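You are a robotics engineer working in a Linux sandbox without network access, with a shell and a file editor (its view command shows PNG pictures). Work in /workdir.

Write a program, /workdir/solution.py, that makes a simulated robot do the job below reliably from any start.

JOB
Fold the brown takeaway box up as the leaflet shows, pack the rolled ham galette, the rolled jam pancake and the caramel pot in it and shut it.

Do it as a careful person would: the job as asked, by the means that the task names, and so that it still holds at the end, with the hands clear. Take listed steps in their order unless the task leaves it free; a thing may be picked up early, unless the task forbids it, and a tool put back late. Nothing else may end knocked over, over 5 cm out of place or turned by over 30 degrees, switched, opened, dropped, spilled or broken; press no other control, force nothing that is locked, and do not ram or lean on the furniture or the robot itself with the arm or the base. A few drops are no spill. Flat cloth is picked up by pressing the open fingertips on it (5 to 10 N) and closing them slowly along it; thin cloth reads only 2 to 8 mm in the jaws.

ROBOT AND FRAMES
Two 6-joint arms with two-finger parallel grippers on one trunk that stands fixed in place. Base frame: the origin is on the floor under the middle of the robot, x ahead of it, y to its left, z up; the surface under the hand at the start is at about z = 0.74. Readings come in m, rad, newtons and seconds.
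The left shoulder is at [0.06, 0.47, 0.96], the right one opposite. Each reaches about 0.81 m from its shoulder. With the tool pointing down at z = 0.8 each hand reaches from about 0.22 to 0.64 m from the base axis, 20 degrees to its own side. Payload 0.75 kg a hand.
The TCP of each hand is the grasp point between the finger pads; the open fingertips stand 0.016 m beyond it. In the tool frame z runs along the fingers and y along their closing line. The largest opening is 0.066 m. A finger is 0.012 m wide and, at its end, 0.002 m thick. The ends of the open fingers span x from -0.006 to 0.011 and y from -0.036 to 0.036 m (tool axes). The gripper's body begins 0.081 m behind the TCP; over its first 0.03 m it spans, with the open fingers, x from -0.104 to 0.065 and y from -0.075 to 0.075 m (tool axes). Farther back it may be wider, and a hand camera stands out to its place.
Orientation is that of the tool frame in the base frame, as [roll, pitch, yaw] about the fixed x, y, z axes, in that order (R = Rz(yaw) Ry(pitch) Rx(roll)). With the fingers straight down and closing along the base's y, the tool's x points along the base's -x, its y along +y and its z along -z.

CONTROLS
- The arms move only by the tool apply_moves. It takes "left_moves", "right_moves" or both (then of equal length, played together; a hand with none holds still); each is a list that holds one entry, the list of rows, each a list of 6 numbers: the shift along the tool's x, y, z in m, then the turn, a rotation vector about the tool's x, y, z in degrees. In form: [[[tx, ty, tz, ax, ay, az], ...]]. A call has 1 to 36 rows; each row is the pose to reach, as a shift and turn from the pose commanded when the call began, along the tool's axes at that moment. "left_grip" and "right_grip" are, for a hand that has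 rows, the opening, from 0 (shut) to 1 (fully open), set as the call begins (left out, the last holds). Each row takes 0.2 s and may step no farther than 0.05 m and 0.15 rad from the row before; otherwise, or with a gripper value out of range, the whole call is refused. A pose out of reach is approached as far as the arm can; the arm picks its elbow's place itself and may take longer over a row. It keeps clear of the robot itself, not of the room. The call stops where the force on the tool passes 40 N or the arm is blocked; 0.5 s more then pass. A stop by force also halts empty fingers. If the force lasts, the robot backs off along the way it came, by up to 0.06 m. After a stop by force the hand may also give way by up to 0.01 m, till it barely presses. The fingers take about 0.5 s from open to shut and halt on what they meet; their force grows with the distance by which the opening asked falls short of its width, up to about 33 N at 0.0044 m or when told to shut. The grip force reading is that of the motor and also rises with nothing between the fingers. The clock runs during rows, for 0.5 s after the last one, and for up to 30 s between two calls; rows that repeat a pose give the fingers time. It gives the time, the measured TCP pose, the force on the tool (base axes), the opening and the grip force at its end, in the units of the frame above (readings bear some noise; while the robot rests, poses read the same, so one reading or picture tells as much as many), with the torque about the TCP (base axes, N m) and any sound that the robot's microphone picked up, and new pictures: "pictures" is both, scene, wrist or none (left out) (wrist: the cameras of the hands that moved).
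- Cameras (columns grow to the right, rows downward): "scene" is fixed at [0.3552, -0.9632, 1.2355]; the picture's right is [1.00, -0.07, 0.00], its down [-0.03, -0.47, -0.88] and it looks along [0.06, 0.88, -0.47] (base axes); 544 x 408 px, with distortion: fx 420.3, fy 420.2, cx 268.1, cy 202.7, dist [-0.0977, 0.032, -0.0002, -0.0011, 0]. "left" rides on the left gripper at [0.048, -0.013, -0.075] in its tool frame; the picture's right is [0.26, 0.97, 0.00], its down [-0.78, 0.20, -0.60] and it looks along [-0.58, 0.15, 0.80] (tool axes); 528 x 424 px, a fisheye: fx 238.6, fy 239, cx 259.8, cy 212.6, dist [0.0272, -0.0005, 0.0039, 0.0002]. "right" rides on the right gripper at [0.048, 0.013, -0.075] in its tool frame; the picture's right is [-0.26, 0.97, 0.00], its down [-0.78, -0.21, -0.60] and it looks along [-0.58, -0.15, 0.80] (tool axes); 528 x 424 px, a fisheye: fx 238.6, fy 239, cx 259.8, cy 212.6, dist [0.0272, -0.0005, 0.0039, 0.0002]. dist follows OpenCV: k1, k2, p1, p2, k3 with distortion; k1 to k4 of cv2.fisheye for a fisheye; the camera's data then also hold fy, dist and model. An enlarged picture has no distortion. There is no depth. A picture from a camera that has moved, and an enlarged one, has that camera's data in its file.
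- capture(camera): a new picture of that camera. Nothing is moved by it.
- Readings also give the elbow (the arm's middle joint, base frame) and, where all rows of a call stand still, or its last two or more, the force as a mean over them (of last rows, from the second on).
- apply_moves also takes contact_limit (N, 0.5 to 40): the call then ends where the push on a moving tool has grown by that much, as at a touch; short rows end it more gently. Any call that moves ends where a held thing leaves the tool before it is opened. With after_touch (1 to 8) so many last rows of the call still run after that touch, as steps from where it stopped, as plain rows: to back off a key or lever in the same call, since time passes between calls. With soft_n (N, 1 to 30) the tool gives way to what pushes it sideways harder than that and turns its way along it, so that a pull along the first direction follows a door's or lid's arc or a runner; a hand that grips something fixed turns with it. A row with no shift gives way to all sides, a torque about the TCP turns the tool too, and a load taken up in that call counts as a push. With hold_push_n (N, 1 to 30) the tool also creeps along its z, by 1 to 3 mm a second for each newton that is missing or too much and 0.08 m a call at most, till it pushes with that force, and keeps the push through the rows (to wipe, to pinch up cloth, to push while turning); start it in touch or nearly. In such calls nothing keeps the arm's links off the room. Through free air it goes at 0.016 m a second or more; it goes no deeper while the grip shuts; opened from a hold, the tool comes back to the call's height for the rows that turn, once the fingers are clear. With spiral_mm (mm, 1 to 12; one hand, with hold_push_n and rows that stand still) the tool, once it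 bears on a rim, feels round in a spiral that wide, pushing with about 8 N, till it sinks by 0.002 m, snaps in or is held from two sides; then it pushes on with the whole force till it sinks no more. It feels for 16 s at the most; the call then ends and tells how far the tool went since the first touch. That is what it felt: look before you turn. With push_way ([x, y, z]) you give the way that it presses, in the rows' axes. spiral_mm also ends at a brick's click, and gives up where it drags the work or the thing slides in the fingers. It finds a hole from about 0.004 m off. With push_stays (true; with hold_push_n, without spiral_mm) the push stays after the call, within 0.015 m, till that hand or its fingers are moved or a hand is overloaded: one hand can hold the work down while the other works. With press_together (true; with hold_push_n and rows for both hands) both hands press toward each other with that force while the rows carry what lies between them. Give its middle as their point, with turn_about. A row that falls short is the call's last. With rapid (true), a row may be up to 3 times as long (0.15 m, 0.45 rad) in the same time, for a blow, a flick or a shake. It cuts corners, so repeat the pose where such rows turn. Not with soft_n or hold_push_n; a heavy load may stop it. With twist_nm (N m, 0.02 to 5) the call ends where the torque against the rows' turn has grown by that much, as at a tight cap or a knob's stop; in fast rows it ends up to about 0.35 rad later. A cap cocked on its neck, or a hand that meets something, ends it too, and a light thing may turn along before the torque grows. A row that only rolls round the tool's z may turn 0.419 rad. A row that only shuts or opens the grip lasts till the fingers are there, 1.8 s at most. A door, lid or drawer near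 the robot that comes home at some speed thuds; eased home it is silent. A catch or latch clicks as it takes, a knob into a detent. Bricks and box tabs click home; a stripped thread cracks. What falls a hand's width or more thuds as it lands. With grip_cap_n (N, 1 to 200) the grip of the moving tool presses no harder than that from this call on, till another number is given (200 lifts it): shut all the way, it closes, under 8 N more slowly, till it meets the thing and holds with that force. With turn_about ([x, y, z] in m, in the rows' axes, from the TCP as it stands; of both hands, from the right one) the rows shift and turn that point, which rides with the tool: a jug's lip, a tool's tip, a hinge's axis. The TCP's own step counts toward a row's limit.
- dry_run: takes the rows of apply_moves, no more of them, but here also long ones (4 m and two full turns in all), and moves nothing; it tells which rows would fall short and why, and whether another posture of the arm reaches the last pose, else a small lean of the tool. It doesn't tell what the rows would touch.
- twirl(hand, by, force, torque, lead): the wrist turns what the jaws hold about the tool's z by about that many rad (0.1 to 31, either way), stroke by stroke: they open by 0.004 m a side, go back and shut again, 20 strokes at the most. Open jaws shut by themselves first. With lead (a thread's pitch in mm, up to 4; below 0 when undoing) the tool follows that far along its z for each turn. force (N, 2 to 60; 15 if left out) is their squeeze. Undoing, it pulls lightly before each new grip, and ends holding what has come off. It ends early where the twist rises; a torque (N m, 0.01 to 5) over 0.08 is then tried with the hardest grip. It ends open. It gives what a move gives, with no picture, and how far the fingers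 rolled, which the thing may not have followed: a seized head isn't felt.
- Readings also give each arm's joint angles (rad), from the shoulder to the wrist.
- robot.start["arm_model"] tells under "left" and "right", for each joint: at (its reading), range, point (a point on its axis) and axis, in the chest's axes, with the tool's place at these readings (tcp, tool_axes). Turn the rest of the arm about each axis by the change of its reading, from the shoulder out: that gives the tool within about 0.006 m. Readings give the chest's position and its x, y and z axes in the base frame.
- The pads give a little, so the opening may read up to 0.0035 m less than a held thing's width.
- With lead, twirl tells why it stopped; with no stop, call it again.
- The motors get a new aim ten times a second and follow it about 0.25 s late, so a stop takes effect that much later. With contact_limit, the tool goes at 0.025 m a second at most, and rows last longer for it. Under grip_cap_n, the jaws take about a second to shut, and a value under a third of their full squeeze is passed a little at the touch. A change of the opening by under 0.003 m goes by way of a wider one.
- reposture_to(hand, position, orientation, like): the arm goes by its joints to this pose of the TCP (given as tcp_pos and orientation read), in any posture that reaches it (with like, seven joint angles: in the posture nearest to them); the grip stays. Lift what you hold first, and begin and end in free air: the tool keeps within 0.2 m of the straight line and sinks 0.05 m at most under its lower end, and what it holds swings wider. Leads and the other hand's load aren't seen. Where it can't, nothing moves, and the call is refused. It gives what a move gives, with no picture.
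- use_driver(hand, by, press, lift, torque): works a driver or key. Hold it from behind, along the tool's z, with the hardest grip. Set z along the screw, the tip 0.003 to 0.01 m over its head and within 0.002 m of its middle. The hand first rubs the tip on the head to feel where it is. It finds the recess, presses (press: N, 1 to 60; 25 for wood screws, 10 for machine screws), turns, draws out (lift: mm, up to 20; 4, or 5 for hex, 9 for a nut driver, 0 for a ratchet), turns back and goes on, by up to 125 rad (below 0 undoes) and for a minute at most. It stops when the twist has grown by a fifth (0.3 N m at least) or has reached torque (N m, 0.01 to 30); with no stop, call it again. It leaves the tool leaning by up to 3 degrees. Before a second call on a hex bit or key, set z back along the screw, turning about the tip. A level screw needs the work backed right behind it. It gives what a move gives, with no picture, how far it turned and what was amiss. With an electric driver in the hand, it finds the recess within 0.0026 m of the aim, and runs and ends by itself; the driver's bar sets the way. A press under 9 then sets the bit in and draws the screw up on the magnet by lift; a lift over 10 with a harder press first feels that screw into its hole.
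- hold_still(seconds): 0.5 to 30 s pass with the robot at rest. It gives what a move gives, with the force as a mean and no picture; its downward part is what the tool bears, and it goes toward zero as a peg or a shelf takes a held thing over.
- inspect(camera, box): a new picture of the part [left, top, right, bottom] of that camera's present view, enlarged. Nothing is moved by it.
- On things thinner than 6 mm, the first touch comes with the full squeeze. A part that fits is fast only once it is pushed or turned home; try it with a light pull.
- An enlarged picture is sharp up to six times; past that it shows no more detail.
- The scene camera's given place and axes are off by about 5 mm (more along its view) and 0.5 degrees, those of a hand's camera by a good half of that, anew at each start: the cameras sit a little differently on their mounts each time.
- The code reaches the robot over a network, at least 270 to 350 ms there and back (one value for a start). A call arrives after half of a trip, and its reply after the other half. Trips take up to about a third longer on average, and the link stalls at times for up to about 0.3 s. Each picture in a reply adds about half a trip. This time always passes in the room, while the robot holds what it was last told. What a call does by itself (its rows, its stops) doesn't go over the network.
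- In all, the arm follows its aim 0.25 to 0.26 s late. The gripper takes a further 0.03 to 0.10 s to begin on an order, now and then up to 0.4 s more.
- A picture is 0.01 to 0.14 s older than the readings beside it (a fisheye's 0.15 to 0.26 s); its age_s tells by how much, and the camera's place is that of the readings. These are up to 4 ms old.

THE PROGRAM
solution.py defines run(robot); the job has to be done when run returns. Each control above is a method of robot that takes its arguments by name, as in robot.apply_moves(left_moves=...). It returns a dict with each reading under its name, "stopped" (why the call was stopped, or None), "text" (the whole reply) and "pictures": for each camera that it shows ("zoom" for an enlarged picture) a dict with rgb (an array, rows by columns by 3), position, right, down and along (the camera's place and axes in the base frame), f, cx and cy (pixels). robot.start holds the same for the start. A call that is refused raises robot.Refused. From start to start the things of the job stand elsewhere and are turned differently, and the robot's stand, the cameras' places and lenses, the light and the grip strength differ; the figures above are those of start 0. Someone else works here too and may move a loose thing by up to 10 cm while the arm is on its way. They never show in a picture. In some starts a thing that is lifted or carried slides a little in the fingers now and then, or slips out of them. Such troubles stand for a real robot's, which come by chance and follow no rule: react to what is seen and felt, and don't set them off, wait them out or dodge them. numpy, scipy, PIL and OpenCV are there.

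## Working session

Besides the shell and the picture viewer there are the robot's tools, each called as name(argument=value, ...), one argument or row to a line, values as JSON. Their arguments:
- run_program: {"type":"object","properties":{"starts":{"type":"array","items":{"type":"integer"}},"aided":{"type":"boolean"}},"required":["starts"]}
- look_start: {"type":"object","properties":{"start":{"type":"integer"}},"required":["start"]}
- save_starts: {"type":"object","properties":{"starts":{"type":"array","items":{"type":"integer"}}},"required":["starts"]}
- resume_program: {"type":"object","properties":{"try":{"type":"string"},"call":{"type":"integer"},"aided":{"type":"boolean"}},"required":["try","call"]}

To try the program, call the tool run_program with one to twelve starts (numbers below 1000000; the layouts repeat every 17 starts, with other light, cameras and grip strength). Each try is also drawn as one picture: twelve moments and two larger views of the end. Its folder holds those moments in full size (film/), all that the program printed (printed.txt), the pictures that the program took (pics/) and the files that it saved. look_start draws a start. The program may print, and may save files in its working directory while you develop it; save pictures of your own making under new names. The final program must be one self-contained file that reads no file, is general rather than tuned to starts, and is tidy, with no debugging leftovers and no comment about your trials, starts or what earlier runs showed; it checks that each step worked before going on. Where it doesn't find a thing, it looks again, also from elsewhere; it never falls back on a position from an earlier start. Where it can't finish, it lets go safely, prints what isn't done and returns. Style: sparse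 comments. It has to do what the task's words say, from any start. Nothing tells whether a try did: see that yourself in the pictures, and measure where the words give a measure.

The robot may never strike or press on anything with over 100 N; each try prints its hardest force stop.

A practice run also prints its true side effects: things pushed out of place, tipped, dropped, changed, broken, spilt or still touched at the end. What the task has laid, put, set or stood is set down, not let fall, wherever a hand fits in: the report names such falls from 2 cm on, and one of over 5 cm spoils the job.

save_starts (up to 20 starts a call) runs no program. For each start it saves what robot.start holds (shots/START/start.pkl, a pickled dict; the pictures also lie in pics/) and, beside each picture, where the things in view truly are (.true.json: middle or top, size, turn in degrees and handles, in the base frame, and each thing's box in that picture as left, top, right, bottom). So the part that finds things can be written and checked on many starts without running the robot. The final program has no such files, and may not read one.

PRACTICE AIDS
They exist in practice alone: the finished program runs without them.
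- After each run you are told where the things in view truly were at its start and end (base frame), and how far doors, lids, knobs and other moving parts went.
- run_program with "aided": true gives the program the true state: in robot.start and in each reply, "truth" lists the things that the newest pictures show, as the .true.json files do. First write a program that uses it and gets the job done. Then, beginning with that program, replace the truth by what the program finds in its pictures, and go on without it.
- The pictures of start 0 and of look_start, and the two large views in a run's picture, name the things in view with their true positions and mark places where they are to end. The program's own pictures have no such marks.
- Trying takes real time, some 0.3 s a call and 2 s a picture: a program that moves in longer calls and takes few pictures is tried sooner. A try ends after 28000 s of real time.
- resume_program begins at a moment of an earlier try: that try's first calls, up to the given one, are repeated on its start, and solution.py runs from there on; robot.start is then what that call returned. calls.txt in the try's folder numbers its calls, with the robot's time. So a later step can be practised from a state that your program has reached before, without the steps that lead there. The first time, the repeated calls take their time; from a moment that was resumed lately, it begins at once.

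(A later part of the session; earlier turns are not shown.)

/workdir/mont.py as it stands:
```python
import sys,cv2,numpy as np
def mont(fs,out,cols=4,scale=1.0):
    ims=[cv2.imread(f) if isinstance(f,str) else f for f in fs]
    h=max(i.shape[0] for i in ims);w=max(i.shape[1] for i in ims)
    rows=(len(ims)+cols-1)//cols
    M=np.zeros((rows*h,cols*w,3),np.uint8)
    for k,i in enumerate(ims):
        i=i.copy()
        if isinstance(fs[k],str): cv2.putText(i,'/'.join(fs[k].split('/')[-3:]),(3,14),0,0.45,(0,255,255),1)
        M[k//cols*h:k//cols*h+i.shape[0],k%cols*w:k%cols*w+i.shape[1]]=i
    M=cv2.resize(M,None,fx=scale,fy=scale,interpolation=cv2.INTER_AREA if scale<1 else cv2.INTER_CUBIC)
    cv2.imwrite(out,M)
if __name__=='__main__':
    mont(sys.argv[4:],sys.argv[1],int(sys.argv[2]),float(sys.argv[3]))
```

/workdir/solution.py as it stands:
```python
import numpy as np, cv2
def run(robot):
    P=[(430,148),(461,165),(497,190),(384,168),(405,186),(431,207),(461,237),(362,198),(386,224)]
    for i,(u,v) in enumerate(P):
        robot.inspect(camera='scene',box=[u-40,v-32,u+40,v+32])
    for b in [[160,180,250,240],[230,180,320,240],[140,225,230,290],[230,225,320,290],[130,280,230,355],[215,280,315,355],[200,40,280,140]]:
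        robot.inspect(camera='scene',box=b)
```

run_program(
  starts=[0],
)

```text
start 0: the program ran to its end; ended at 9 s after 16 calls; force stops 0; side effects: none; picture: runs/003_start0/film.png
truly, at the start (base frame, m): brown takeaway box middle [0.346, -0.168, 0.741], turned 171.0 degrees; rolled ham galette middle [0.456, 0.086, 0.752], turned -9.0 degrees; brown takeaway box inside top [0.346, -0.169, 0.743], turned 171.0 degrees; rolled jam pancake middle [0.381, 0.211, 0.752], turned 70.0 degrees; caramel pot middle [0.271, 0.222, 0.749], turned -9.0 degrees; brown takeaway box front wall middle [0.363, -0.058, 0.741], turned to -0.0 degrees (shut 90.0, open 0.0); brown takeaway box wall top middle [0.367, -0.029, 0.741], turned to -0.0 degrees (shut 90.0, open 0.0); brown takeaway box right side middle [0.227, -0.15, 0.741], turned to 0.0 degrees (shut 90.0, open 0.0); brown takeaway box right front ear middle [0.244, -0.041, 0.741], turned to -0.0 degrees (shut 90.0, open 0.0); brown takeaway box inner wall middle [0.372, 0.0, 0.741], turned to -0.0 degrees (shut 90.0, open 0.0); brown takeaway box left side middle [0.466, -0.186, 0.741], turned to 0.0 degrees (shut 90.0, open 0.0); brown takeaway box left front ear middle [0.482, -0.077, 0.741], turned to -0.0 degrees (shut 90.0, open 0.0); brown takeaway box back wall middle [0.33, -0.277, 0.741], turned to -0.0 degrees (shut 90.0, open 0.0); brown takeaway box right back ear middle [0.211, -0.258, 0.741], turned to 0.0 degrees (shut 90.0, open 0.0); brown takeaway box left back ear middle [0.449, -0.295, 0.741], turned to 0.0 degrees (shut 90.0, open 0.0); brown takeaway box lid middle [0.314, -0.382, 0.741], turned to 0.0 degrees (shut 90.0, open 0.0)
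truly, at the end (base frame, m): brown takeaway box middle [0.346, -0.168, 0.741], turned 171.0 degrees; rolled ham galette middle [0.456, 0.086, 0.752], turned -9.0 degrees; brown takeaway box inside top [0.346, -0.169, 0.743], turned 171.0 degrees; rolled jam pancake middle [0.381, 0.211, 0.752], turned 70.0 degrees; caramel pot middle [0.271, 0.222, 0.749], turned -9.0 degrees; brown takeaway box front wall middle [0.363, -0.058, 0.741], turned to -0.0 degrees (shut 90.0, open 0.0); brown takeaway box wall top middle [0.367, -0.029, 0.741], turned to -0.0 degrees (shut 90.0, open 0.0); brown takeaway box right side middle [0.227, -0.15, 0.741], turned to 0.0 degrees (shut 90.0, open 0.0); brown takeaway box right front ear middle [0.244, -0.041, 0.741], turned to -0.0 degrees (shut 90.0, open 0.0); brown takeaway box inner wall middle [0.372, 0.0, 0.741], turned to -0.0 degrees (shut 90.0, open 0.0); brown takeaway box left side middle [0.466, -0.186, 0.741], turned to 0.0 degrees (shut 90.0, open 0.0); brown takeaway box left front ear middle [0.482, -0.077, 0.741], turned to -0.0 degrees (shut 90.0, open 0.0); brown takeaway box back wall middle [0.33, -0.277, 0.741], turned to -0.0 degrees (shut 90.0, open 0.0); brown takeaway box right back ear middle [0.211, -0.258, 0.741], turned to 0.0 degrees (shut 90.0, open 0.0); brown takeaway box left back ear middle [0.449, -0.295, 0.741], turned to 0.0 degrees (shut 90.0, open 0.0); brown takeaway box lid middle [0.314, -0.382, 0.741], turned to 0.0 degrees (shut 90.0, open 0.0)
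truly, parts that move: brown takeaway box front wall turns from 90 (shut) to 0 (open) degrees: -0 at the start, -0 to -0 on the way, -0 at the end; brown takeaway box wall top turns from 90 (shut) to 0 (open) degrees: -0 at the start, -0 to -0 on the way, -0 at the end; brown takeaway box right side turns from 90 (shut) to 0 (open) degrees: 0 at the start, 0 to 0 on the way, 0 at the end; brown takeaway box right front ear turns from 90 (shut) to 0 (open) degrees: -0 at the start, -0 to -0 on the way, -0 at the end; brown takeaway box inner wall turns from 90 (shut) to 0 (open) degrees: -0 at the start, -0 to -0 on the way, -0 at the end; brown takeaway box left side turns from 90 (shut) to 0 (open) degrees: 0 at the start, 0 to 0 on the way, 0 at the end; brown takeaway box left front ear turns from 90 (shut) to 0 (open) degrees: -0 at the start, -0 to -0 on the way, -0 at the end; brown takeaway box back wall turns from 90 (shut) to 0 (open) degrees: -0 at the start, -0 to -0 on the way, -0 at the end
```

```bash
cd /workdir/runs/003_start0; python3 ../../mont.py /tmp/m.png 3 0.9 pics/00[1-9]_zoom.png
cd /workdir; cat > rect0.py <<'E'
import numpy as np,cv2,json
# top-down mosaic of blank in box frame (u: along hinge of the front wall, v: to the front)
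c=np.array([0.3465,-0.168,0.743]);a=np.radians(-8.7)
U=np.array([np.cos(a),np.sin(a),0]);V=np.array([-np.sin(a),np.cos(a),0])
s=0.0005
us=np.arange(-0.17,0.17,s);vs=np.arange(-0.38,0.23,s)
P=c+us[:,None,None]*U+vs[None,:,None]*V
out=np.zeros(P.shape,np.uint8)
for i in range(10,16):
    j=json.load(open(f'runs/003_start0/pics/{i:03d}_zoom.json'));im=cv2.imread(f'runs/003_start0/pics/{i:03d}_zoom.png')
    d=P-j['position'];z=d@j['along'];x=(d@j['right'])/z*j['f']+j['cx'];y=(d@j['down'])/z*j['f']+j['cy']
    w=cv2.remap(im,x.astype('f4'),y.astype('f4'),cv2.INTER_CUBIC)
    m=(x>2)&(y>2)&(x<im.shape[1]-3)&(y<im.shape[0]-3)
    out[m]=w[m]
for v in np.arange(-0.35,0.23,0.05):
    x=int(round((v-vs[0])/s));cv2.line(out,(x,0),(x,10),(0,255,255));cv2.putText(out,'%d'%round(v*1000),(x-15,25),0,0.4,(0,255,255))
for u in np.arange(-0.15,0.16,0.05):
    y=int(round((u-us[0])/s));cv2.line(out,(0,y),(10,y),(0,255,255));cv2.putText(out,'%d'%round(u*1000),(12,y+4),0,0.4,(0,255,255))
cv2.imwrite('/tmp/r.png',out)
E
python3 rect0.py
```

```text
Traceback (most recent call last):
  File "/workdir/rect0.py", line 10, in <module>
    j=json.load(open(f'runs/003_start0/pics/{i:03d}_zoom.json'));im=cv2.imread(f'runs/003_start0/pics/{i:03d}_zoom.png')
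                ~~~~^^^^^^^^^^^^^^^^^^^^^^^^^^^^^^^^^^^^^^^^^^^
FileNotFoundError: [Errno 2] No such file or directory: 'runs/003_start0/pics/011_zoom.json'
```

View /tmp/m.png

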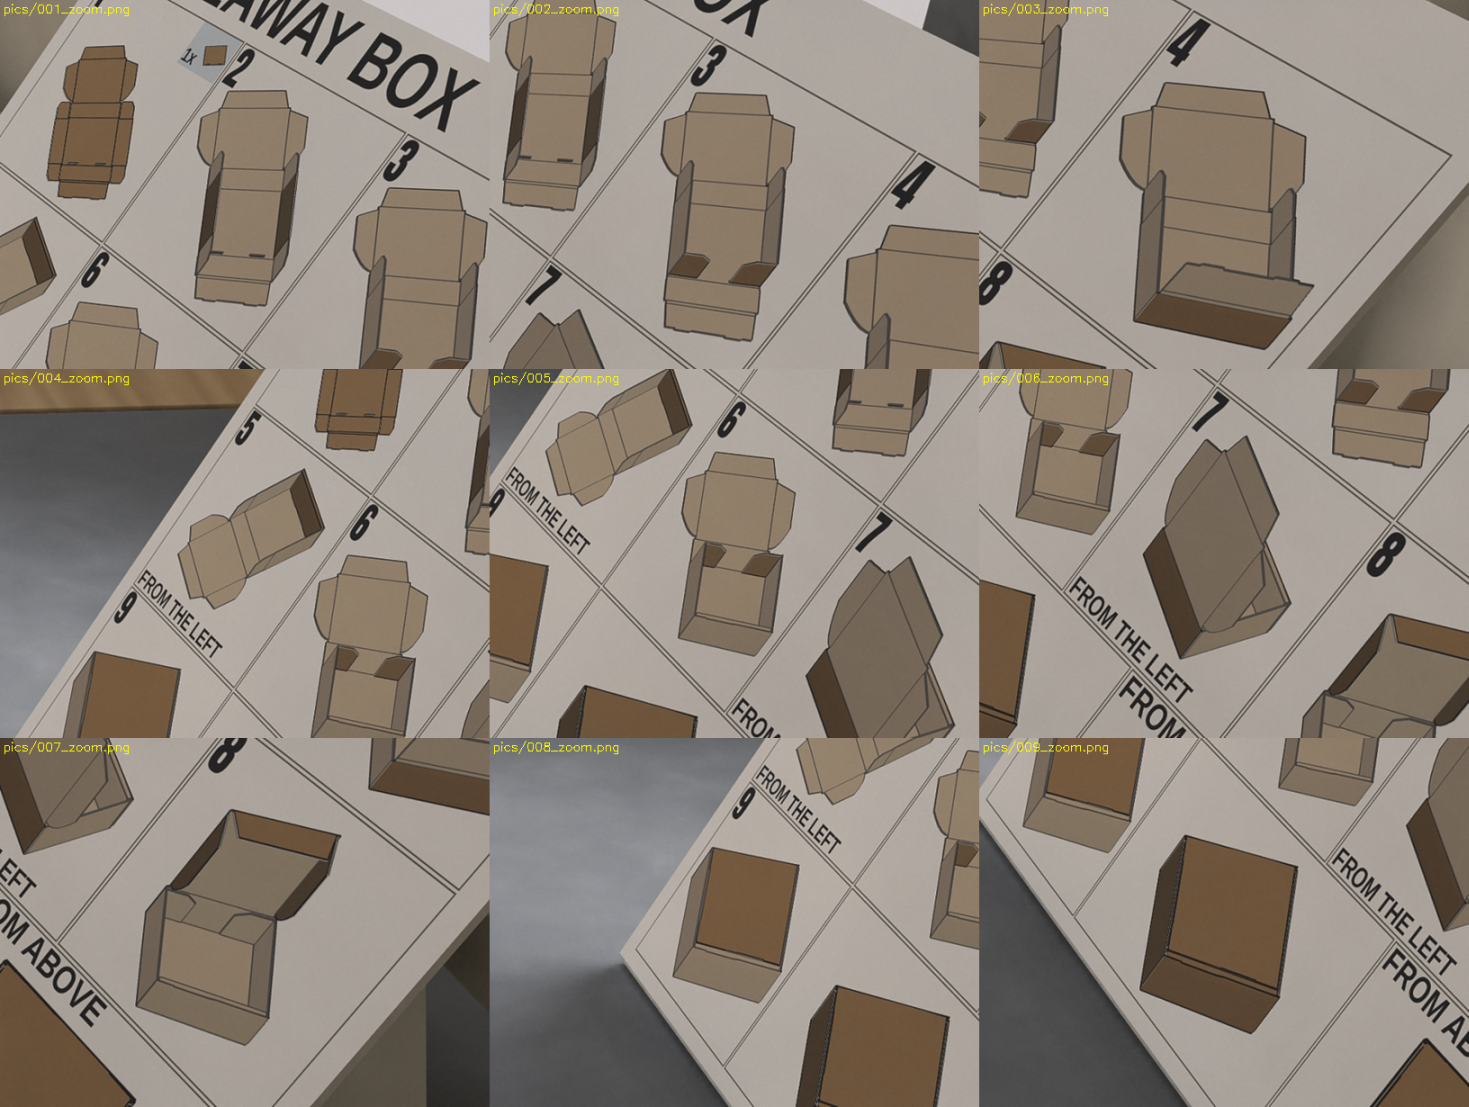

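View /tmp/r.png

```text
The path /tmp/r.png does not exist. Please provide a valid path.
```

```bash
cd /workdir; ls runs/003_start0/pics; cat runs/003_start0/calls.txt | head -20
```

```text
000_left.json
000_left.png
000_right.json
000_right.png
000_scene.json
000_scene.png
001_zoom.json
001_zoom.png
002_zoom.json
002_zoom.png
003_zoom.json
003_zoom.png
004_zoom.json
004_zoom.png
005_zoom.json
005_zoom.png
006_zoom.json
006_zoom.png
007_zoom.json
007_zoom.png
008_zoom.json
008_zoom.png
009_zoom.json
009_zoom.png
010_zoom.json
010_zoom.png
012_zoom.json
012_zoom.png
013_zoom.json
013_zoom.png
014_zoom.json
014_zoom.png
015_zoom.json
015_zoom.png
016_zoom.json
016_zoom.png
017_zoom.json
017_zoom.png
1 0.2 s inspect
2 0.8 s inspect
3 1.3 s inspect
4 1.9 s inspect
5 2.4 s inspect
6 3.0 s inspect
7 3.5 s inspect
8 4.1 s inspect
9 4.7 s inspect
10 5.3 s inspect
11 5.8 s inspect
12 6.4 s inspect
13 6.9 s inspect
14 7.5 s inspect
15 8.0 s inspect
16 8.6 s inspect
```

```bash
cd /workdir; sed -i 's/for i in range(10,16)/for i in [10,12,13,14,15,16]/' rect0.py; python3 rect0.py
```

```text
(no output)
```

View /tmp/r.png

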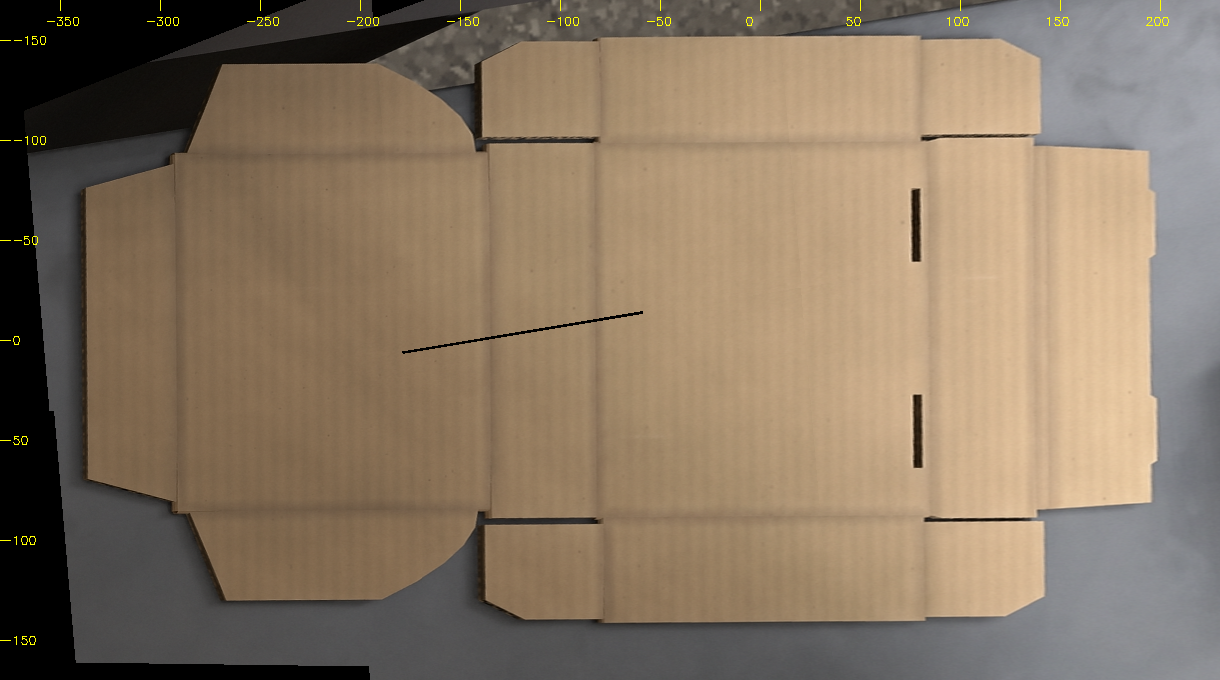

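```bash
cd /workdir; python3 -c "
import importlib
for m in ['numpy','scipy','cv2','PIL','matplotlib','numba']:
    try: print(m, importlib.import_module(m).__version__)
    except Exception as e: print(m,'no')
"; which gcc g++ cc
cat > lib0.py <<'E'
import numpy as np, cv2, pickle
from scipy.spatial.transform import Rotation as Rot
np.set_printoptions(precision=4,suppress=True,linewidth=160)
def unit(v):
    v=np.asarray(v,float); return v/np.linalg.norm(v)
def rv(v): return Rot.from_rotvec(v).as_matrix()
def lg(R): return Rot.from_matrix(R).as_rotvec()
def frame(z,y):
    z=unit(z); y=np.asarray(y,float); y=unit(y-z*(y@z)); return np.column_stack([np.cross(y,z),y,z])
def pose(r,h): return np.array(r[h+'_tcp_pos'],float),Rot.from_euler('xyz',r[h+'_orientation']).as_matrix()
class Bot:
    def __init__(s,robot):
        s.robot=robot; s.r=robot.start; s.cmd={h:pose(s.r,h) for h in('left','right')}; s.log=[('start',{},s.r,dict(s.cmd))]
    def call(s,name,**k):
        r=getattr(s.robot,name)(**k)
        if 'left_tcp_pos' in r: s.r=r
        s.log.append((name,k,r,dict(s.cmd))); return r
    def save(s): pickle.dump(s.log,open('log.pkl','wb'))
    def move(s,left=None,right=None,step=0.03,ang=0.12,hold=0,**k):
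        T={h:t for h,t in(('left',left),('right',right)) if t is not None}
        T={h:(t if isinstance(t,list) else [t]) for h,t in T.items()}
        cur=dict(s.cmd); rows={h:[] for h in T}
        for i in range(max(len(t) for t in T.values())):
            W={h:t[min(i,len(t)-1)] for h,t in T.items()}
            n=max(1,int(np.ceil(max(max(np.linalg.norm(W[h][0]-cur[h][0])/step,np.linalg.norm(lg(cur[h][1].T@W[h][1]))/ang) for h in T))))
            for h in T:
                p0,R0=cur[h]; p,R=W[h]; p=np.asarray(p,float); w=lg(R0.T@R)
                rows[h]+=[(p0+(p-p0)*j/n,R0@rv(w*j/n)) for j in range(1,n+1)]; cur[h]=(p,R)
        for h in T: rows[h]+=[rows[h][-1]]*hold
        N=len(next(iter(rows.values())))
        for a in range(0,N,36):
            kk=dict(k)
            for h in T:
                p0,R0=s.cmd[h]; part=rows[h][a:a+36]
                kk[h+'_moves']=[[[*map(float,R0.T@(p-p0)),*map(float,np.degrees(lg(R0.T@R)))] for p,R in part]]
                s.cmd[h]=part[-1]
            r=s.call('apply_moves',**kk)
            if r['stopped']:
                print('STOP',r['stopped']); break
        return r
    def show(s,h,tag=''):
        p,R=pose(s.r,h); c,C=s.cmd[h]
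        print(tag,h,'t%.1f'%s.r['time'],'p',p,'err mm',np.round((p-c)*1e3,1),'deg',np.round(np.degrees(lg(R@C.T)),1),'F',s.r[h+'_ft_force'],'w',s.r[h+'_gripper_width'])
E
cat > exp.py <<'E'
def run(robot):
    b=Bot(robot)
    try: go(b)
    finally: b.save()
def go(b):
    D=frame([0,0,-1],[0,1,0])
    def zoom(p,rad):
        c=b.robot.start['pictures']['scene']; d=np.array(p)-c['position']; z=d@c['along']
        u=d@c['right']/z*c['f']+c['cx']; v=d@c['down']/z*c['f']+c['cy']; k=rad/z*c['f']
        b.call('inspect',camera='scene',box=[int(max(0,u-k)),int(max(0,v-k)),int(u+k),int(v+k)])
    r=b.move(right=([0.36,-0.35,0.85],D),pictures='wrist'); b.show('right'); print(r['text'])
    c=b.robot.start['pictures']['scene']
    P=np.array([0.36,-0.38,0.83])
    a=unit(P+[0,0.04,0.07]-c['position']); z=unit(np.array([0,0,-1])+a*a[2])
    for g in (1,0):
        b.move(right=(P,frame(z,[1,0,0])),right_grip=g,hold=3,pictures='wrist'); b.show('right'); zoom(P-z*0.09,0.13); zoom(P-z*0.03,0.055)
    b.move(right=(P,frame(z,[0,1,0])),right_grip=0,hold=3,pictures='wrist'); b.show('right'); zoom(P-z*0.09,0.13); zoom(P-z*0.03,0.055)
    P=np.array([0.35,-0.15,0.82])
    b.move(right=(P,D)); b.show('right')
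    b.move(right=(P,D),hold=3); b.show('right')
    for ax in range(3):
        for d in (2,4,6,8,12,20,18,16,14,12,8,0):
            b.move(right=(P+np.eye(3)[ax]*d*1e-3,D)); b.show('right','%d %d'%(ax,d))
    r=b.move(right=(P-[0,0,0.09],D),contact_limit=4,step=0.005); b.show('right'); print(r['text'])
    b.cmd['right']=pose(b.r,'right')
    p,R=b.cmd['right']
    for d in (0,0,-2,-4,-6,-10,-6,-2,2,6,10,14,20):
        b.move(right=(p+[0,0,d*1e-3],R)); b.show('right','press %d'%d)
E
cat lib0.py exp.py > solution.py
```

```text
numpy 2.3.5
scipy 1.16.1
cv2 4.12.0
PIL 12.3.0
matplotlib no
numba nowhich: no gcc in (/usr/local/sbin:/usr/local/bin:/usr/sbin:/usr/bin:/sbin:/bin)
which: no g++ in (/usr/local/sbin:/usr/local/bin:/usr/sbin:/usr/bin:/sbin:/bin)
which: no cc in (/usr/local/sbin:/usr/local/bin:/usr/sbin:/usr/bin:/sbin:/bin)
```

run_program(
  starts=[0],
  aided=true,
)

```text
start 0: the program ran to its end; ended at 79 s after 62 calls; force stops 0; side effects: none; picture: runs/004_start0/film.png
truly, at the start (base frame, m): brown takeaway box middle [0.346, -0.168, 0.741], turned 171.0 degrees; rolled ham galette middle [0.456, 0.086, 0.752], turned -9.0 degrees; brown takeaway box inside top [0.346, -0.169, 0.743], turned 171.0 degrees; rolled jam pancake middle [0.381, 0.211, 0.752], turned 70.0 degrees; caramel pot middle [0.271, 0.222, 0.749], turned -9.0 degrees; brown takeaway box front wall middle [0.363, -0.058, 0.741], turned to -0.0 degrees (shut 90.0, open 0.0); brown takeaway box wall top middle [0.367, -0.029, 0.741], turned to -0.0 degrees (shut 90.0, open 0.0); brown takeaway box right side middle [0.227, -0.15, 0.741], turned to 0.0 degrees (shut 90.0, open 0.0); brown takeaway box right front ear middle [0.244, -0.041,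 0.741], turned to -0.0 degrees (shut 90.0, open 0.0); brown takeaway box inner wall middle [0.372, 0.0, 0.741], turned to -0.0 degrees (shut 90.0, open 0.0); brown takeaway box left side middle [0.466, -0.186, 0.741], turned to 0.0 degrees (shut 90.0, open 0.0); brown takeaway box left front ear middle [0.482, -0.077, 0.741], turned to -0.0 degrees (shut 90.0, open 0.0); brown takeaway box back wall middle [0.33, -0.277, 0.741], turned to -0.0 degrees (shut 90.0, open 0.0); brown takeaway box right back ear middle [0.211, -0.258, 0.741], turned to 0.0 degrees (shut 90.0, open 0.0); brown takeaway box left back ear middle [0.449, -0.295, 0.741], turned to 0.0 degrees (shut 90.0, open 0.0); brown takeaway box lid middle [0.314, -0.382, 0.741], turned to 0.0 degrees (shut 90.0, open 0.0)
truly, at the end (base frame, m): brown takeaway box middle [0.347, -0.167, 0.741], turned 171.0 degrees; rolled ham galette middle [0.456, 0.086, 0.752], turned -9.0 degrees; brown takeaway box inside top [0.347, -0.168, 0.743], turned 171.0 degrees; rolled jam pancake middle [0.381, 0.211, 0.752], turned 70.0 degrees; caramel pot middle [0.271, 0.222, 0.749], turned -9.0 degrees; brown takeaway box front wall middle [0.364, -0.057, 0.742], turned to 0.0 degrees (shut 90.0, open 0.0); brown takeaway box left side middle [0.467, -0.185, 0.742], turned to 0.0 degrees (shut 90.0, open 0.0); brown takeaway box wall top middle [0.368, -0.028, 0.742], turned to -0.0 degrees (shut 90.0, open 0.0); brown takeaway box right side middle [0.228, -0.149, 0.742], turned to 0.0 degrees (shut 90.0, open 0.0); brown takeaway box back wall middle [0.331, -0.276, 0.741], turned to 0.0 degrees (shut 90.0, open 0.0); brown takeaway box left front ear middle [0.483, -0.076, 0.742], turned to 0.0 degrees (shut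 90.0, open 0.0); brown takeaway box inner wall middle [0.373, 0.001, 0.742], turned to -0.0 degrees (shut 90.0, open 0.0); brown takeaway box right front ear middle [0.244, -0.04, 0.742], turned to 0.0 degrees (shut 90.0, open 0.0); brown takeaway box left back ear middle [0.45, -0.294, 0.742], turned to 0.1 degrees (shut 90.0, open 0.0); brown takeaway box right back ear middle [0.212, -0.258, 0.742], turned to 0.0 degrees (shut 90.0, open 0.0); brown takeaway box lid middle [0.315, -0.381, 0.741], turned to -0.0 degrees (shut 90.0, open 0.0)
truly, parts that move: brown takeaway box front wall turns from 90 (shut) to 0 (open) degrees: -0 at the start, -0 to -0 on the way, 0 at the end; brown takeaway box wall top turns from 90 (shut) to 0 (open) degrees: -0 at the start, -0 to -0 on the way, -0 at the end; brown takeaway box right side turns from 90 (shut) to 0 (open) degrees: 0 at the start, 0 to 0 on the way, 0 at the end; brown takeaway box right front ear turns from 90 (shut) to 0 (open) degrees: -0 at the start, -0 to -0 on the way, 0 at the end; brown takeaway box inner wall turns from 90 (shut) to 0 (open) degrees: -0 at the start, -0 to -0 on the way, -0 at the end; brown takeaway box left side turns from 90 (shut) to 0 (open) degrees: 0 at the start, 0 to 0 on the way, 0 at the end; brown takeaway box left front ear turns from 90 (shut) to 0 (open) degrees: -0 at the start, -0 to -0 on the way, 0 at the end; brown takeaway box back wall turns from 90 (shut) to 0 (open) degrees: -0 at the start, -0 to -0 on the way, 0 at the end
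.9 -0.5  0. ] F [-0.3, -0.3, 1.9] w 0.0
time: 64.7
left_tcp_pos: [0.3546, 0.2209, 0.9711]
left_orientation: [3.131, -0.009, 3.138]
left_ft_force: [-0.1, 1.3, -0.1]
left_ft_torque: [-0.03, 0.03, 0.0]
left_gripper_width: 0.066
left_finger_force: 0.2
left_joint angles: [0.703, 0.133, 0.0, 1.703, -0.003, 1.319, 0.7]
left_elbow: [0.135, 0.4059, 1.2488]
right_tcp_pos: [0.3529, -0.1451, 0.7587]
right_orientation: [3.126, 0.009, -3.141]
right_ft_force: [-0.3, -0.3, 1.9]
right_ft_torque: [0.11, -0.19, 0.05]
right_gripper_width: 0.0
right_finger_force: 25.2
right_joint angles: [0.834, 0.614, 0.0, 1.74, 0.007, 0.77, 0.829]
right_elbow: [0.2091, -0.306, 1.171]
right joints allow a turn about the tool's z of: [2.094, -3.84]
chest position: [-0.0004, 0.0, 0.96]
chest axes: [[1.0, 0.0, 0.0001], [0.0, 1.0, 0.0], [-0.0001, 0.0, 1.0]]
stopped in row 16 (right hand): the force on the tool changed by as much as was asked; the commanded pose now lies on the row's line, as far along as the tool got
press 0 right t65.8 p [ 0.3529 -0.1451  0.7587] err mm [0. 0. 0.] deg [0. 0. 0.] F [0.4, 0.4, 0.4] w 0.0
press 0 right t66.9 p [ 0.3529 -0.1451  0.7588] err mm [0.  0.  0.1] deg [0. 0. 0.] F [-0.4, 1.0, 0.5] w 0.0
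press -2 right t68.0 p [ 0.3529 -0.1451  0.7588] err mm [0.  0.  2.1] deg [0. 0. 0.] F [-1.4, -0.9, 1.1] w 0.0
press -4 right t69.0 p [ 0.3531 -0.1449  0.7587] err mm [0.2 0.2 4. ] deg [0.1 0.  0. ] F [-2.3, -2.3, 7.1] w 0.0
press -6 right t70.1 p [ 0.3533 -0.1446  0.7587] err mm [0.4 0.5 6. ] deg [ 0.2 -0.1  0. ] F [-4.6, -5.0, 8.6] w 0.0
press -10 right t71.2 p [ 0.3538 -0.1442  0.7589] err mm [ 0.9  0.9 10.2] deg [ 0.3 -0.2  0. ] F [-4.7, -5.4, 15.8] w 0.0
press -6 right t72.3 p [ 0.3538 -0.1442  0.7589] err mm [0.9 0.9 6.2] deg [ 0.3 -0.2  0. ] F [-5.5, -6.9, 10.0] w 0.0
press -2 right t73.4 p [ 0.3538 -0.1442  0.759 ] err mm [0.9 0.9 2.3] deg [ 0.3 -0.1  0. ] F [-1.5, -2.5, 2.8] w 0.0
press 2 right t74.5 p [ 0.3525 -0.1456  0.7592] err mm [-0.4 -0.5 -1.5] deg [-0.2  0.2 -0.1] F [-0.6, -1.4, -2.2] w 0.0
press 6 right t75.7 p [ 0.3513 -0.1468  0.7592] err mm [-1.6 -1.7 -5.5] deg [-0.5  0.5 -0. ] F [2.4, 3.4, -6.2] w 0.0
press 10 right t76.7 p [ 0.3504 -0.1477  0.7602] err mm [-2.5 -2.6 -8.5] deg [-0.8  0.9 -0.1] F [3.1, 2.6, -7.7] w 0.0
press 14 right t77.8 p [ 0.3503 -0.1482  0.7645] err mm [-2.6 -3.1 -8.2] deg [-0.9  0.9 -0.1] F [3.3, 3.6, -8.0] w 0.0
press 20 right t78.9 p [ 0.3502 -0.148   0.7702] err mm [-2.7 -2.9 -8.5] deg [-0.8  0.8 -0. ] F [2.2, 3.6, -7.8] w 0.0
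```

```bash
cd /workdir/runs/004_start0; grep -E "^(. [0-9]+)? ?right t" printed.txt | cut -c1-130; python3 ../../mont.py /tmp/m.png 3 1 pics/*_zoom.png pics/00[2-9]_right.png
```

```text
 right t2.5 p [ 0.3614 -0.3451  0.8518] err mm [1.4 4.9 1.8] deg [ 0.5 -0.  -0.1] F [6.9, 3.2, 0.6] w 0.066
 right t7.0 p [ 0.358  -0.3786  0.831 ] err mm [-2.   1.4  1. ] deg [0.8 0.1 0. ] F [-8.2, -5.2, 2.1] w 0.066
 right t10.4 p [ 0.3586 -0.3781  0.8305] err mm [-1.4  1.9  0.5] deg [ 0.7  0.1 -0.2] F [-2.7, -1.8, 1.2] w 0.0
 right t16.0 p [ 0.3588 -0.3778  0.8308] err mm [-1.2  2.2  0.8] deg [ 0.6  0.  -0.1] F [-3.7, -1.8, 1.5] w 0.0
 right t19.9 p [ 0.349  -0.1525  0.8228] err mm [-1.  -2.5  2.8] deg [-0.2 -0.   0. ] F [-6.0, -7.2, 2.3] w 0.0
 right t21.5 p [ 0.3489 -0.1512  0.8231] err mm [-1.1 -1.2  3.1] deg [ 0.1 -0.  -0. ] F [-7.4, -6.9, 2.8] w 0.0
0 2 right t22.6 p [ 0.3503 -0.1513  0.8225] err mm [-1.7 -1.3  2.5] deg [ 0.1 -0.  -0. ] F [-7.2, -7.7, 2.5] w 0.0
0 4 right t23.7 p [ 0.3527 -0.1496  0.8228] err mm [-1.3  0.4  2.8] deg [ 0.3 -0.2 -0. ] F [-7.3, -8.1, 1.6] w 0.0
0 6 right t24.9 p [ 0.3544 -0.1498  0.8223] err mm [-1.6  0.2  2.3] deg [ 0.3 -0.2 -0. ] F [-7.9, -8.6, 1.6] w 0.0
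0 8 right t26.0 p [ 0.3559 -0.1498  0.8216] err mm [-2.1  0.2  1.6] deg [ 0.3 -0.2 -0. ] F [-8.0, -9.0, 0.6] w 0.0
0 12 right t27.1 p [ 0.3599 -0.1503  0.8222] err mm [-2.1 -0.3  2.2] deg [ 0.3 -0.2 -0. ] F [-7.8, -8.5, 0.6] w 0.0
0 20 right t28.1 p [ 0.3681 -0.1502  0.821 ] err mm [-1.9 -0.2  1. ] deg [ 0.3 -0.2 -0. ] F [-7.9, -8.6, 1.4] w 0.0
0 18 right t29.2 p [ 0.3683 -0.15    0.8211] err mm [0.3 0.  1.1] deg [ 0.3 -0.2 -0. ] F [-4.0, -2.8, 2.9] w 0.0
0 16 right t30.3 p [ 0.3674 -0.1493  0.821 ] err mm [1.4 0.7 1. ] deg [ 0.3 -0.2  0.1] F [3.5, 2.9, 2.6] w 0.0
0 14 right t31.4 p [ 0.3659 -0.1492  0.8198] err mm [ 1.9  0.8 -0.2] deg [ 0.3 -0.1  0.1] F [5.2, 5.9, 0.7] w 0.0
0 12 right t32.5 p [ 0.3639 -0.1493  0.8185] err mm [ 1.9  0.7 -1.5] deg [0.2 0.  0.1] F [5.2, 5.9, 0.3] w 0.0
0 8 right t33.5 p [ 0.3591 -0.1498  0.8158] err mm [ 1.1  0.2 -4.2] deg [-0.2  0.3  0. ] F [8.5, 8.0, -2.1] w 0.0
0 0 right t34.6 p [ 0.3499 -0.1499  0.814 ] err mm [-0.1  0.1 -6. ] deg [-0.4  0.5  0.1] F [10.0, 9.2, -4.5] w 0.0
1 2 right t35.8 p [ 0.3492 -0.1499  0.8146] err mm [-0.8 -1.9 -5.4] deg [-0.4  0.5  0. ] F [0.8, 0.6, -5.4] w 0.0
1 4 right t36.8 p [ 0.3483 -0.149   0.8152] err mm [-1.7 -3.  -4.8] deg [-0.4  0.5  0. ] F [-2.6, -2.7, -5.1] w 0.0
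1 6 right t37.9 p [ 0.3481 -0.1462  0.8168] err mm [-1.9 -2.2 -3.2] deg [-0.2  0.3  0. ] F [-4.1, -5.4, -2.0] w 0.0
1 8 right t39.1 p [ 0.349  -0.1441  0.8185] err mm [-1.  -2.1 -1.5] deg [0.  0.1 0. ] F [-5.7, -6.8, -1.7] w 0.0
1 12 right t40.1 p [ 0.35   -0.1389  0.8225] err mm [ 0.  -0.9  2.5] deg [ 0.4 -0.2  0. ] F [-7.3, -8.9, 1.7] w 0.0
1 20 right t41.2 p [ 0.3493 -0.1318  0.8222] err mm [-0.7 -1.8  2.2] deg [ 0.3 -0.1  0.1] F [-7.1, -10.0, 2.3] w 0.0
1 18 right t42.3 p [ 0.3494 -0.1316  0.8223] err mm [-0.6  0.4  2.3] deg [ 0.3 -0.1  0.1] F [-5.0, -3.5, 0.6] w 0.0
1 16 right t43.4 p [ 0.3494 -0.1316  0.8223] err mm [-0.6  2.4  2.3] deg [ 0.3 -0.1  0.1] F [1.4, 1.4, 1.8] w 0.0
1 14 right t44.5 p [ 0.3508 -0.1329  0.8219] err mm [0.8 3.1 1.9] deg [ 0.3 -0.1 -0.1] F [4.4, 6.1, 0.9] w 0.0
1 12 right t45.5 p [ 0.3493 -0.1351  0.8198] err mm [-0.7  2.9 -0.2] deg [0.1 0.  0. ] F [5.2, 7.1, -0.8] w 0.0
1 8 right t46.6 p [ 0.3499 -0.1399  0.8168] err mm [-0.1  2.1 -3.2] deg [-0.1  0.2 -0.1] F [7.3, 8.9, -2.8] w 0.0
1 0 right t47.7 p [ 0.3492 -0.1491  0.8136] err mm [-0.8  0.9 -6.4] deg [-0.4  0.5 -0.1] F [9.6, 9.7, -5.1] w 0.0
2 2 right t48.8 p [ 0.3494 -0.1489  0.8164] err mm [-0.6  1.1 -5.6] deg [-0.2  0.3 -0.1] F [9.4, 10.0, -6.2] w 0.0
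2 4 right t49.9 p [ 0.3493 -0.1493  0.8175] err mm [-0.7  0.7 -6.5] deg [-0.2  0.3 -0.1] F [7.1, 7.6, -5.2] w 0.0
2 6 right t51.0 p [ 0.3485 -0.1499  0.8187] err mm [-1.5  0.1 -7.3] deg [-0.4  0.5 -0.1] F [5.8, 5.2, -6.6] w 0.0
2 8 right t52.0 p [ 0.3483 -0.1505  0.8206] err mm [-1.7 -0.5 -7.4] deg [-0.4  0.5 -0.1] F [4.7, 6.0, -6.5] w 0.0
2 12 right t53.1 p [ 0.3475 -0.1515  0.8232] err mm [-2.5 -1.5 -8.8] deg [-0.6  0.7 -0.1] F [1.4, 3.2, -6.2] w 0.0
2 20 right t54.2 p [ 0.3464 -0.1526  0.8311] err mm [-3.6 -2.6 -8.9] deg [-0.7  0.8 -0.1] F [-0.2, -0.1, -7.4] w 0.0
2 18 right t55.3 p [ 0.3466 -0.1524  0.8316] err mm [-3.4 -2.4 -6.4] deg [-0.7  0.8 -0.1] F [-1.8, -0.3, -4.1] w 0.0
2 16 right t56.4 p [ 0.3473 -0.1514  0.832 ] err mm [-2.7 -1.4 -4. ] deg [-0.4  0.5  0. ] F [0.6, 1.7, -2.3] w 0.0
2 14 right t57.5 p [ 0.3483 -0.1506  0.8321] err mm [-1.7 -0.6 -1.9] deg [-0.2  0.3 -0. ] F [1.2, 2.2, -0.6] w 0.0
2 12 right t58.6 p [ 0.3488 -0.15    0.8321] err mm [-1.2  0.   0.1] deg [-0.   0.2 -0. ] F [0.0, -0.3, -0.1] w 0.0
2 8 right t59.7 p [ 0.3506 -0.1481  0.8319] err mm [0.6 1.9 3.9] deg [ 0.5 -0.3 -0. ] F [-0.4, -1.3, 3.0] w 0.0
2 0 right t60.8 p [ 0.3515 -0.1469  0.8267] err mm [1.5 3.1 6.7] deg [ 0.7 -0.5 -0. ] F [0.9, 1.2, 4.2] w 0.0
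 right t64.7 p [ 0.3529 -0.1451  0.7587] err mm [ 2.9  4.9 28.7] deg [ 0.9 -0.5  0. ] F [-0.3, -0.3, 1.9] w 0.0
```

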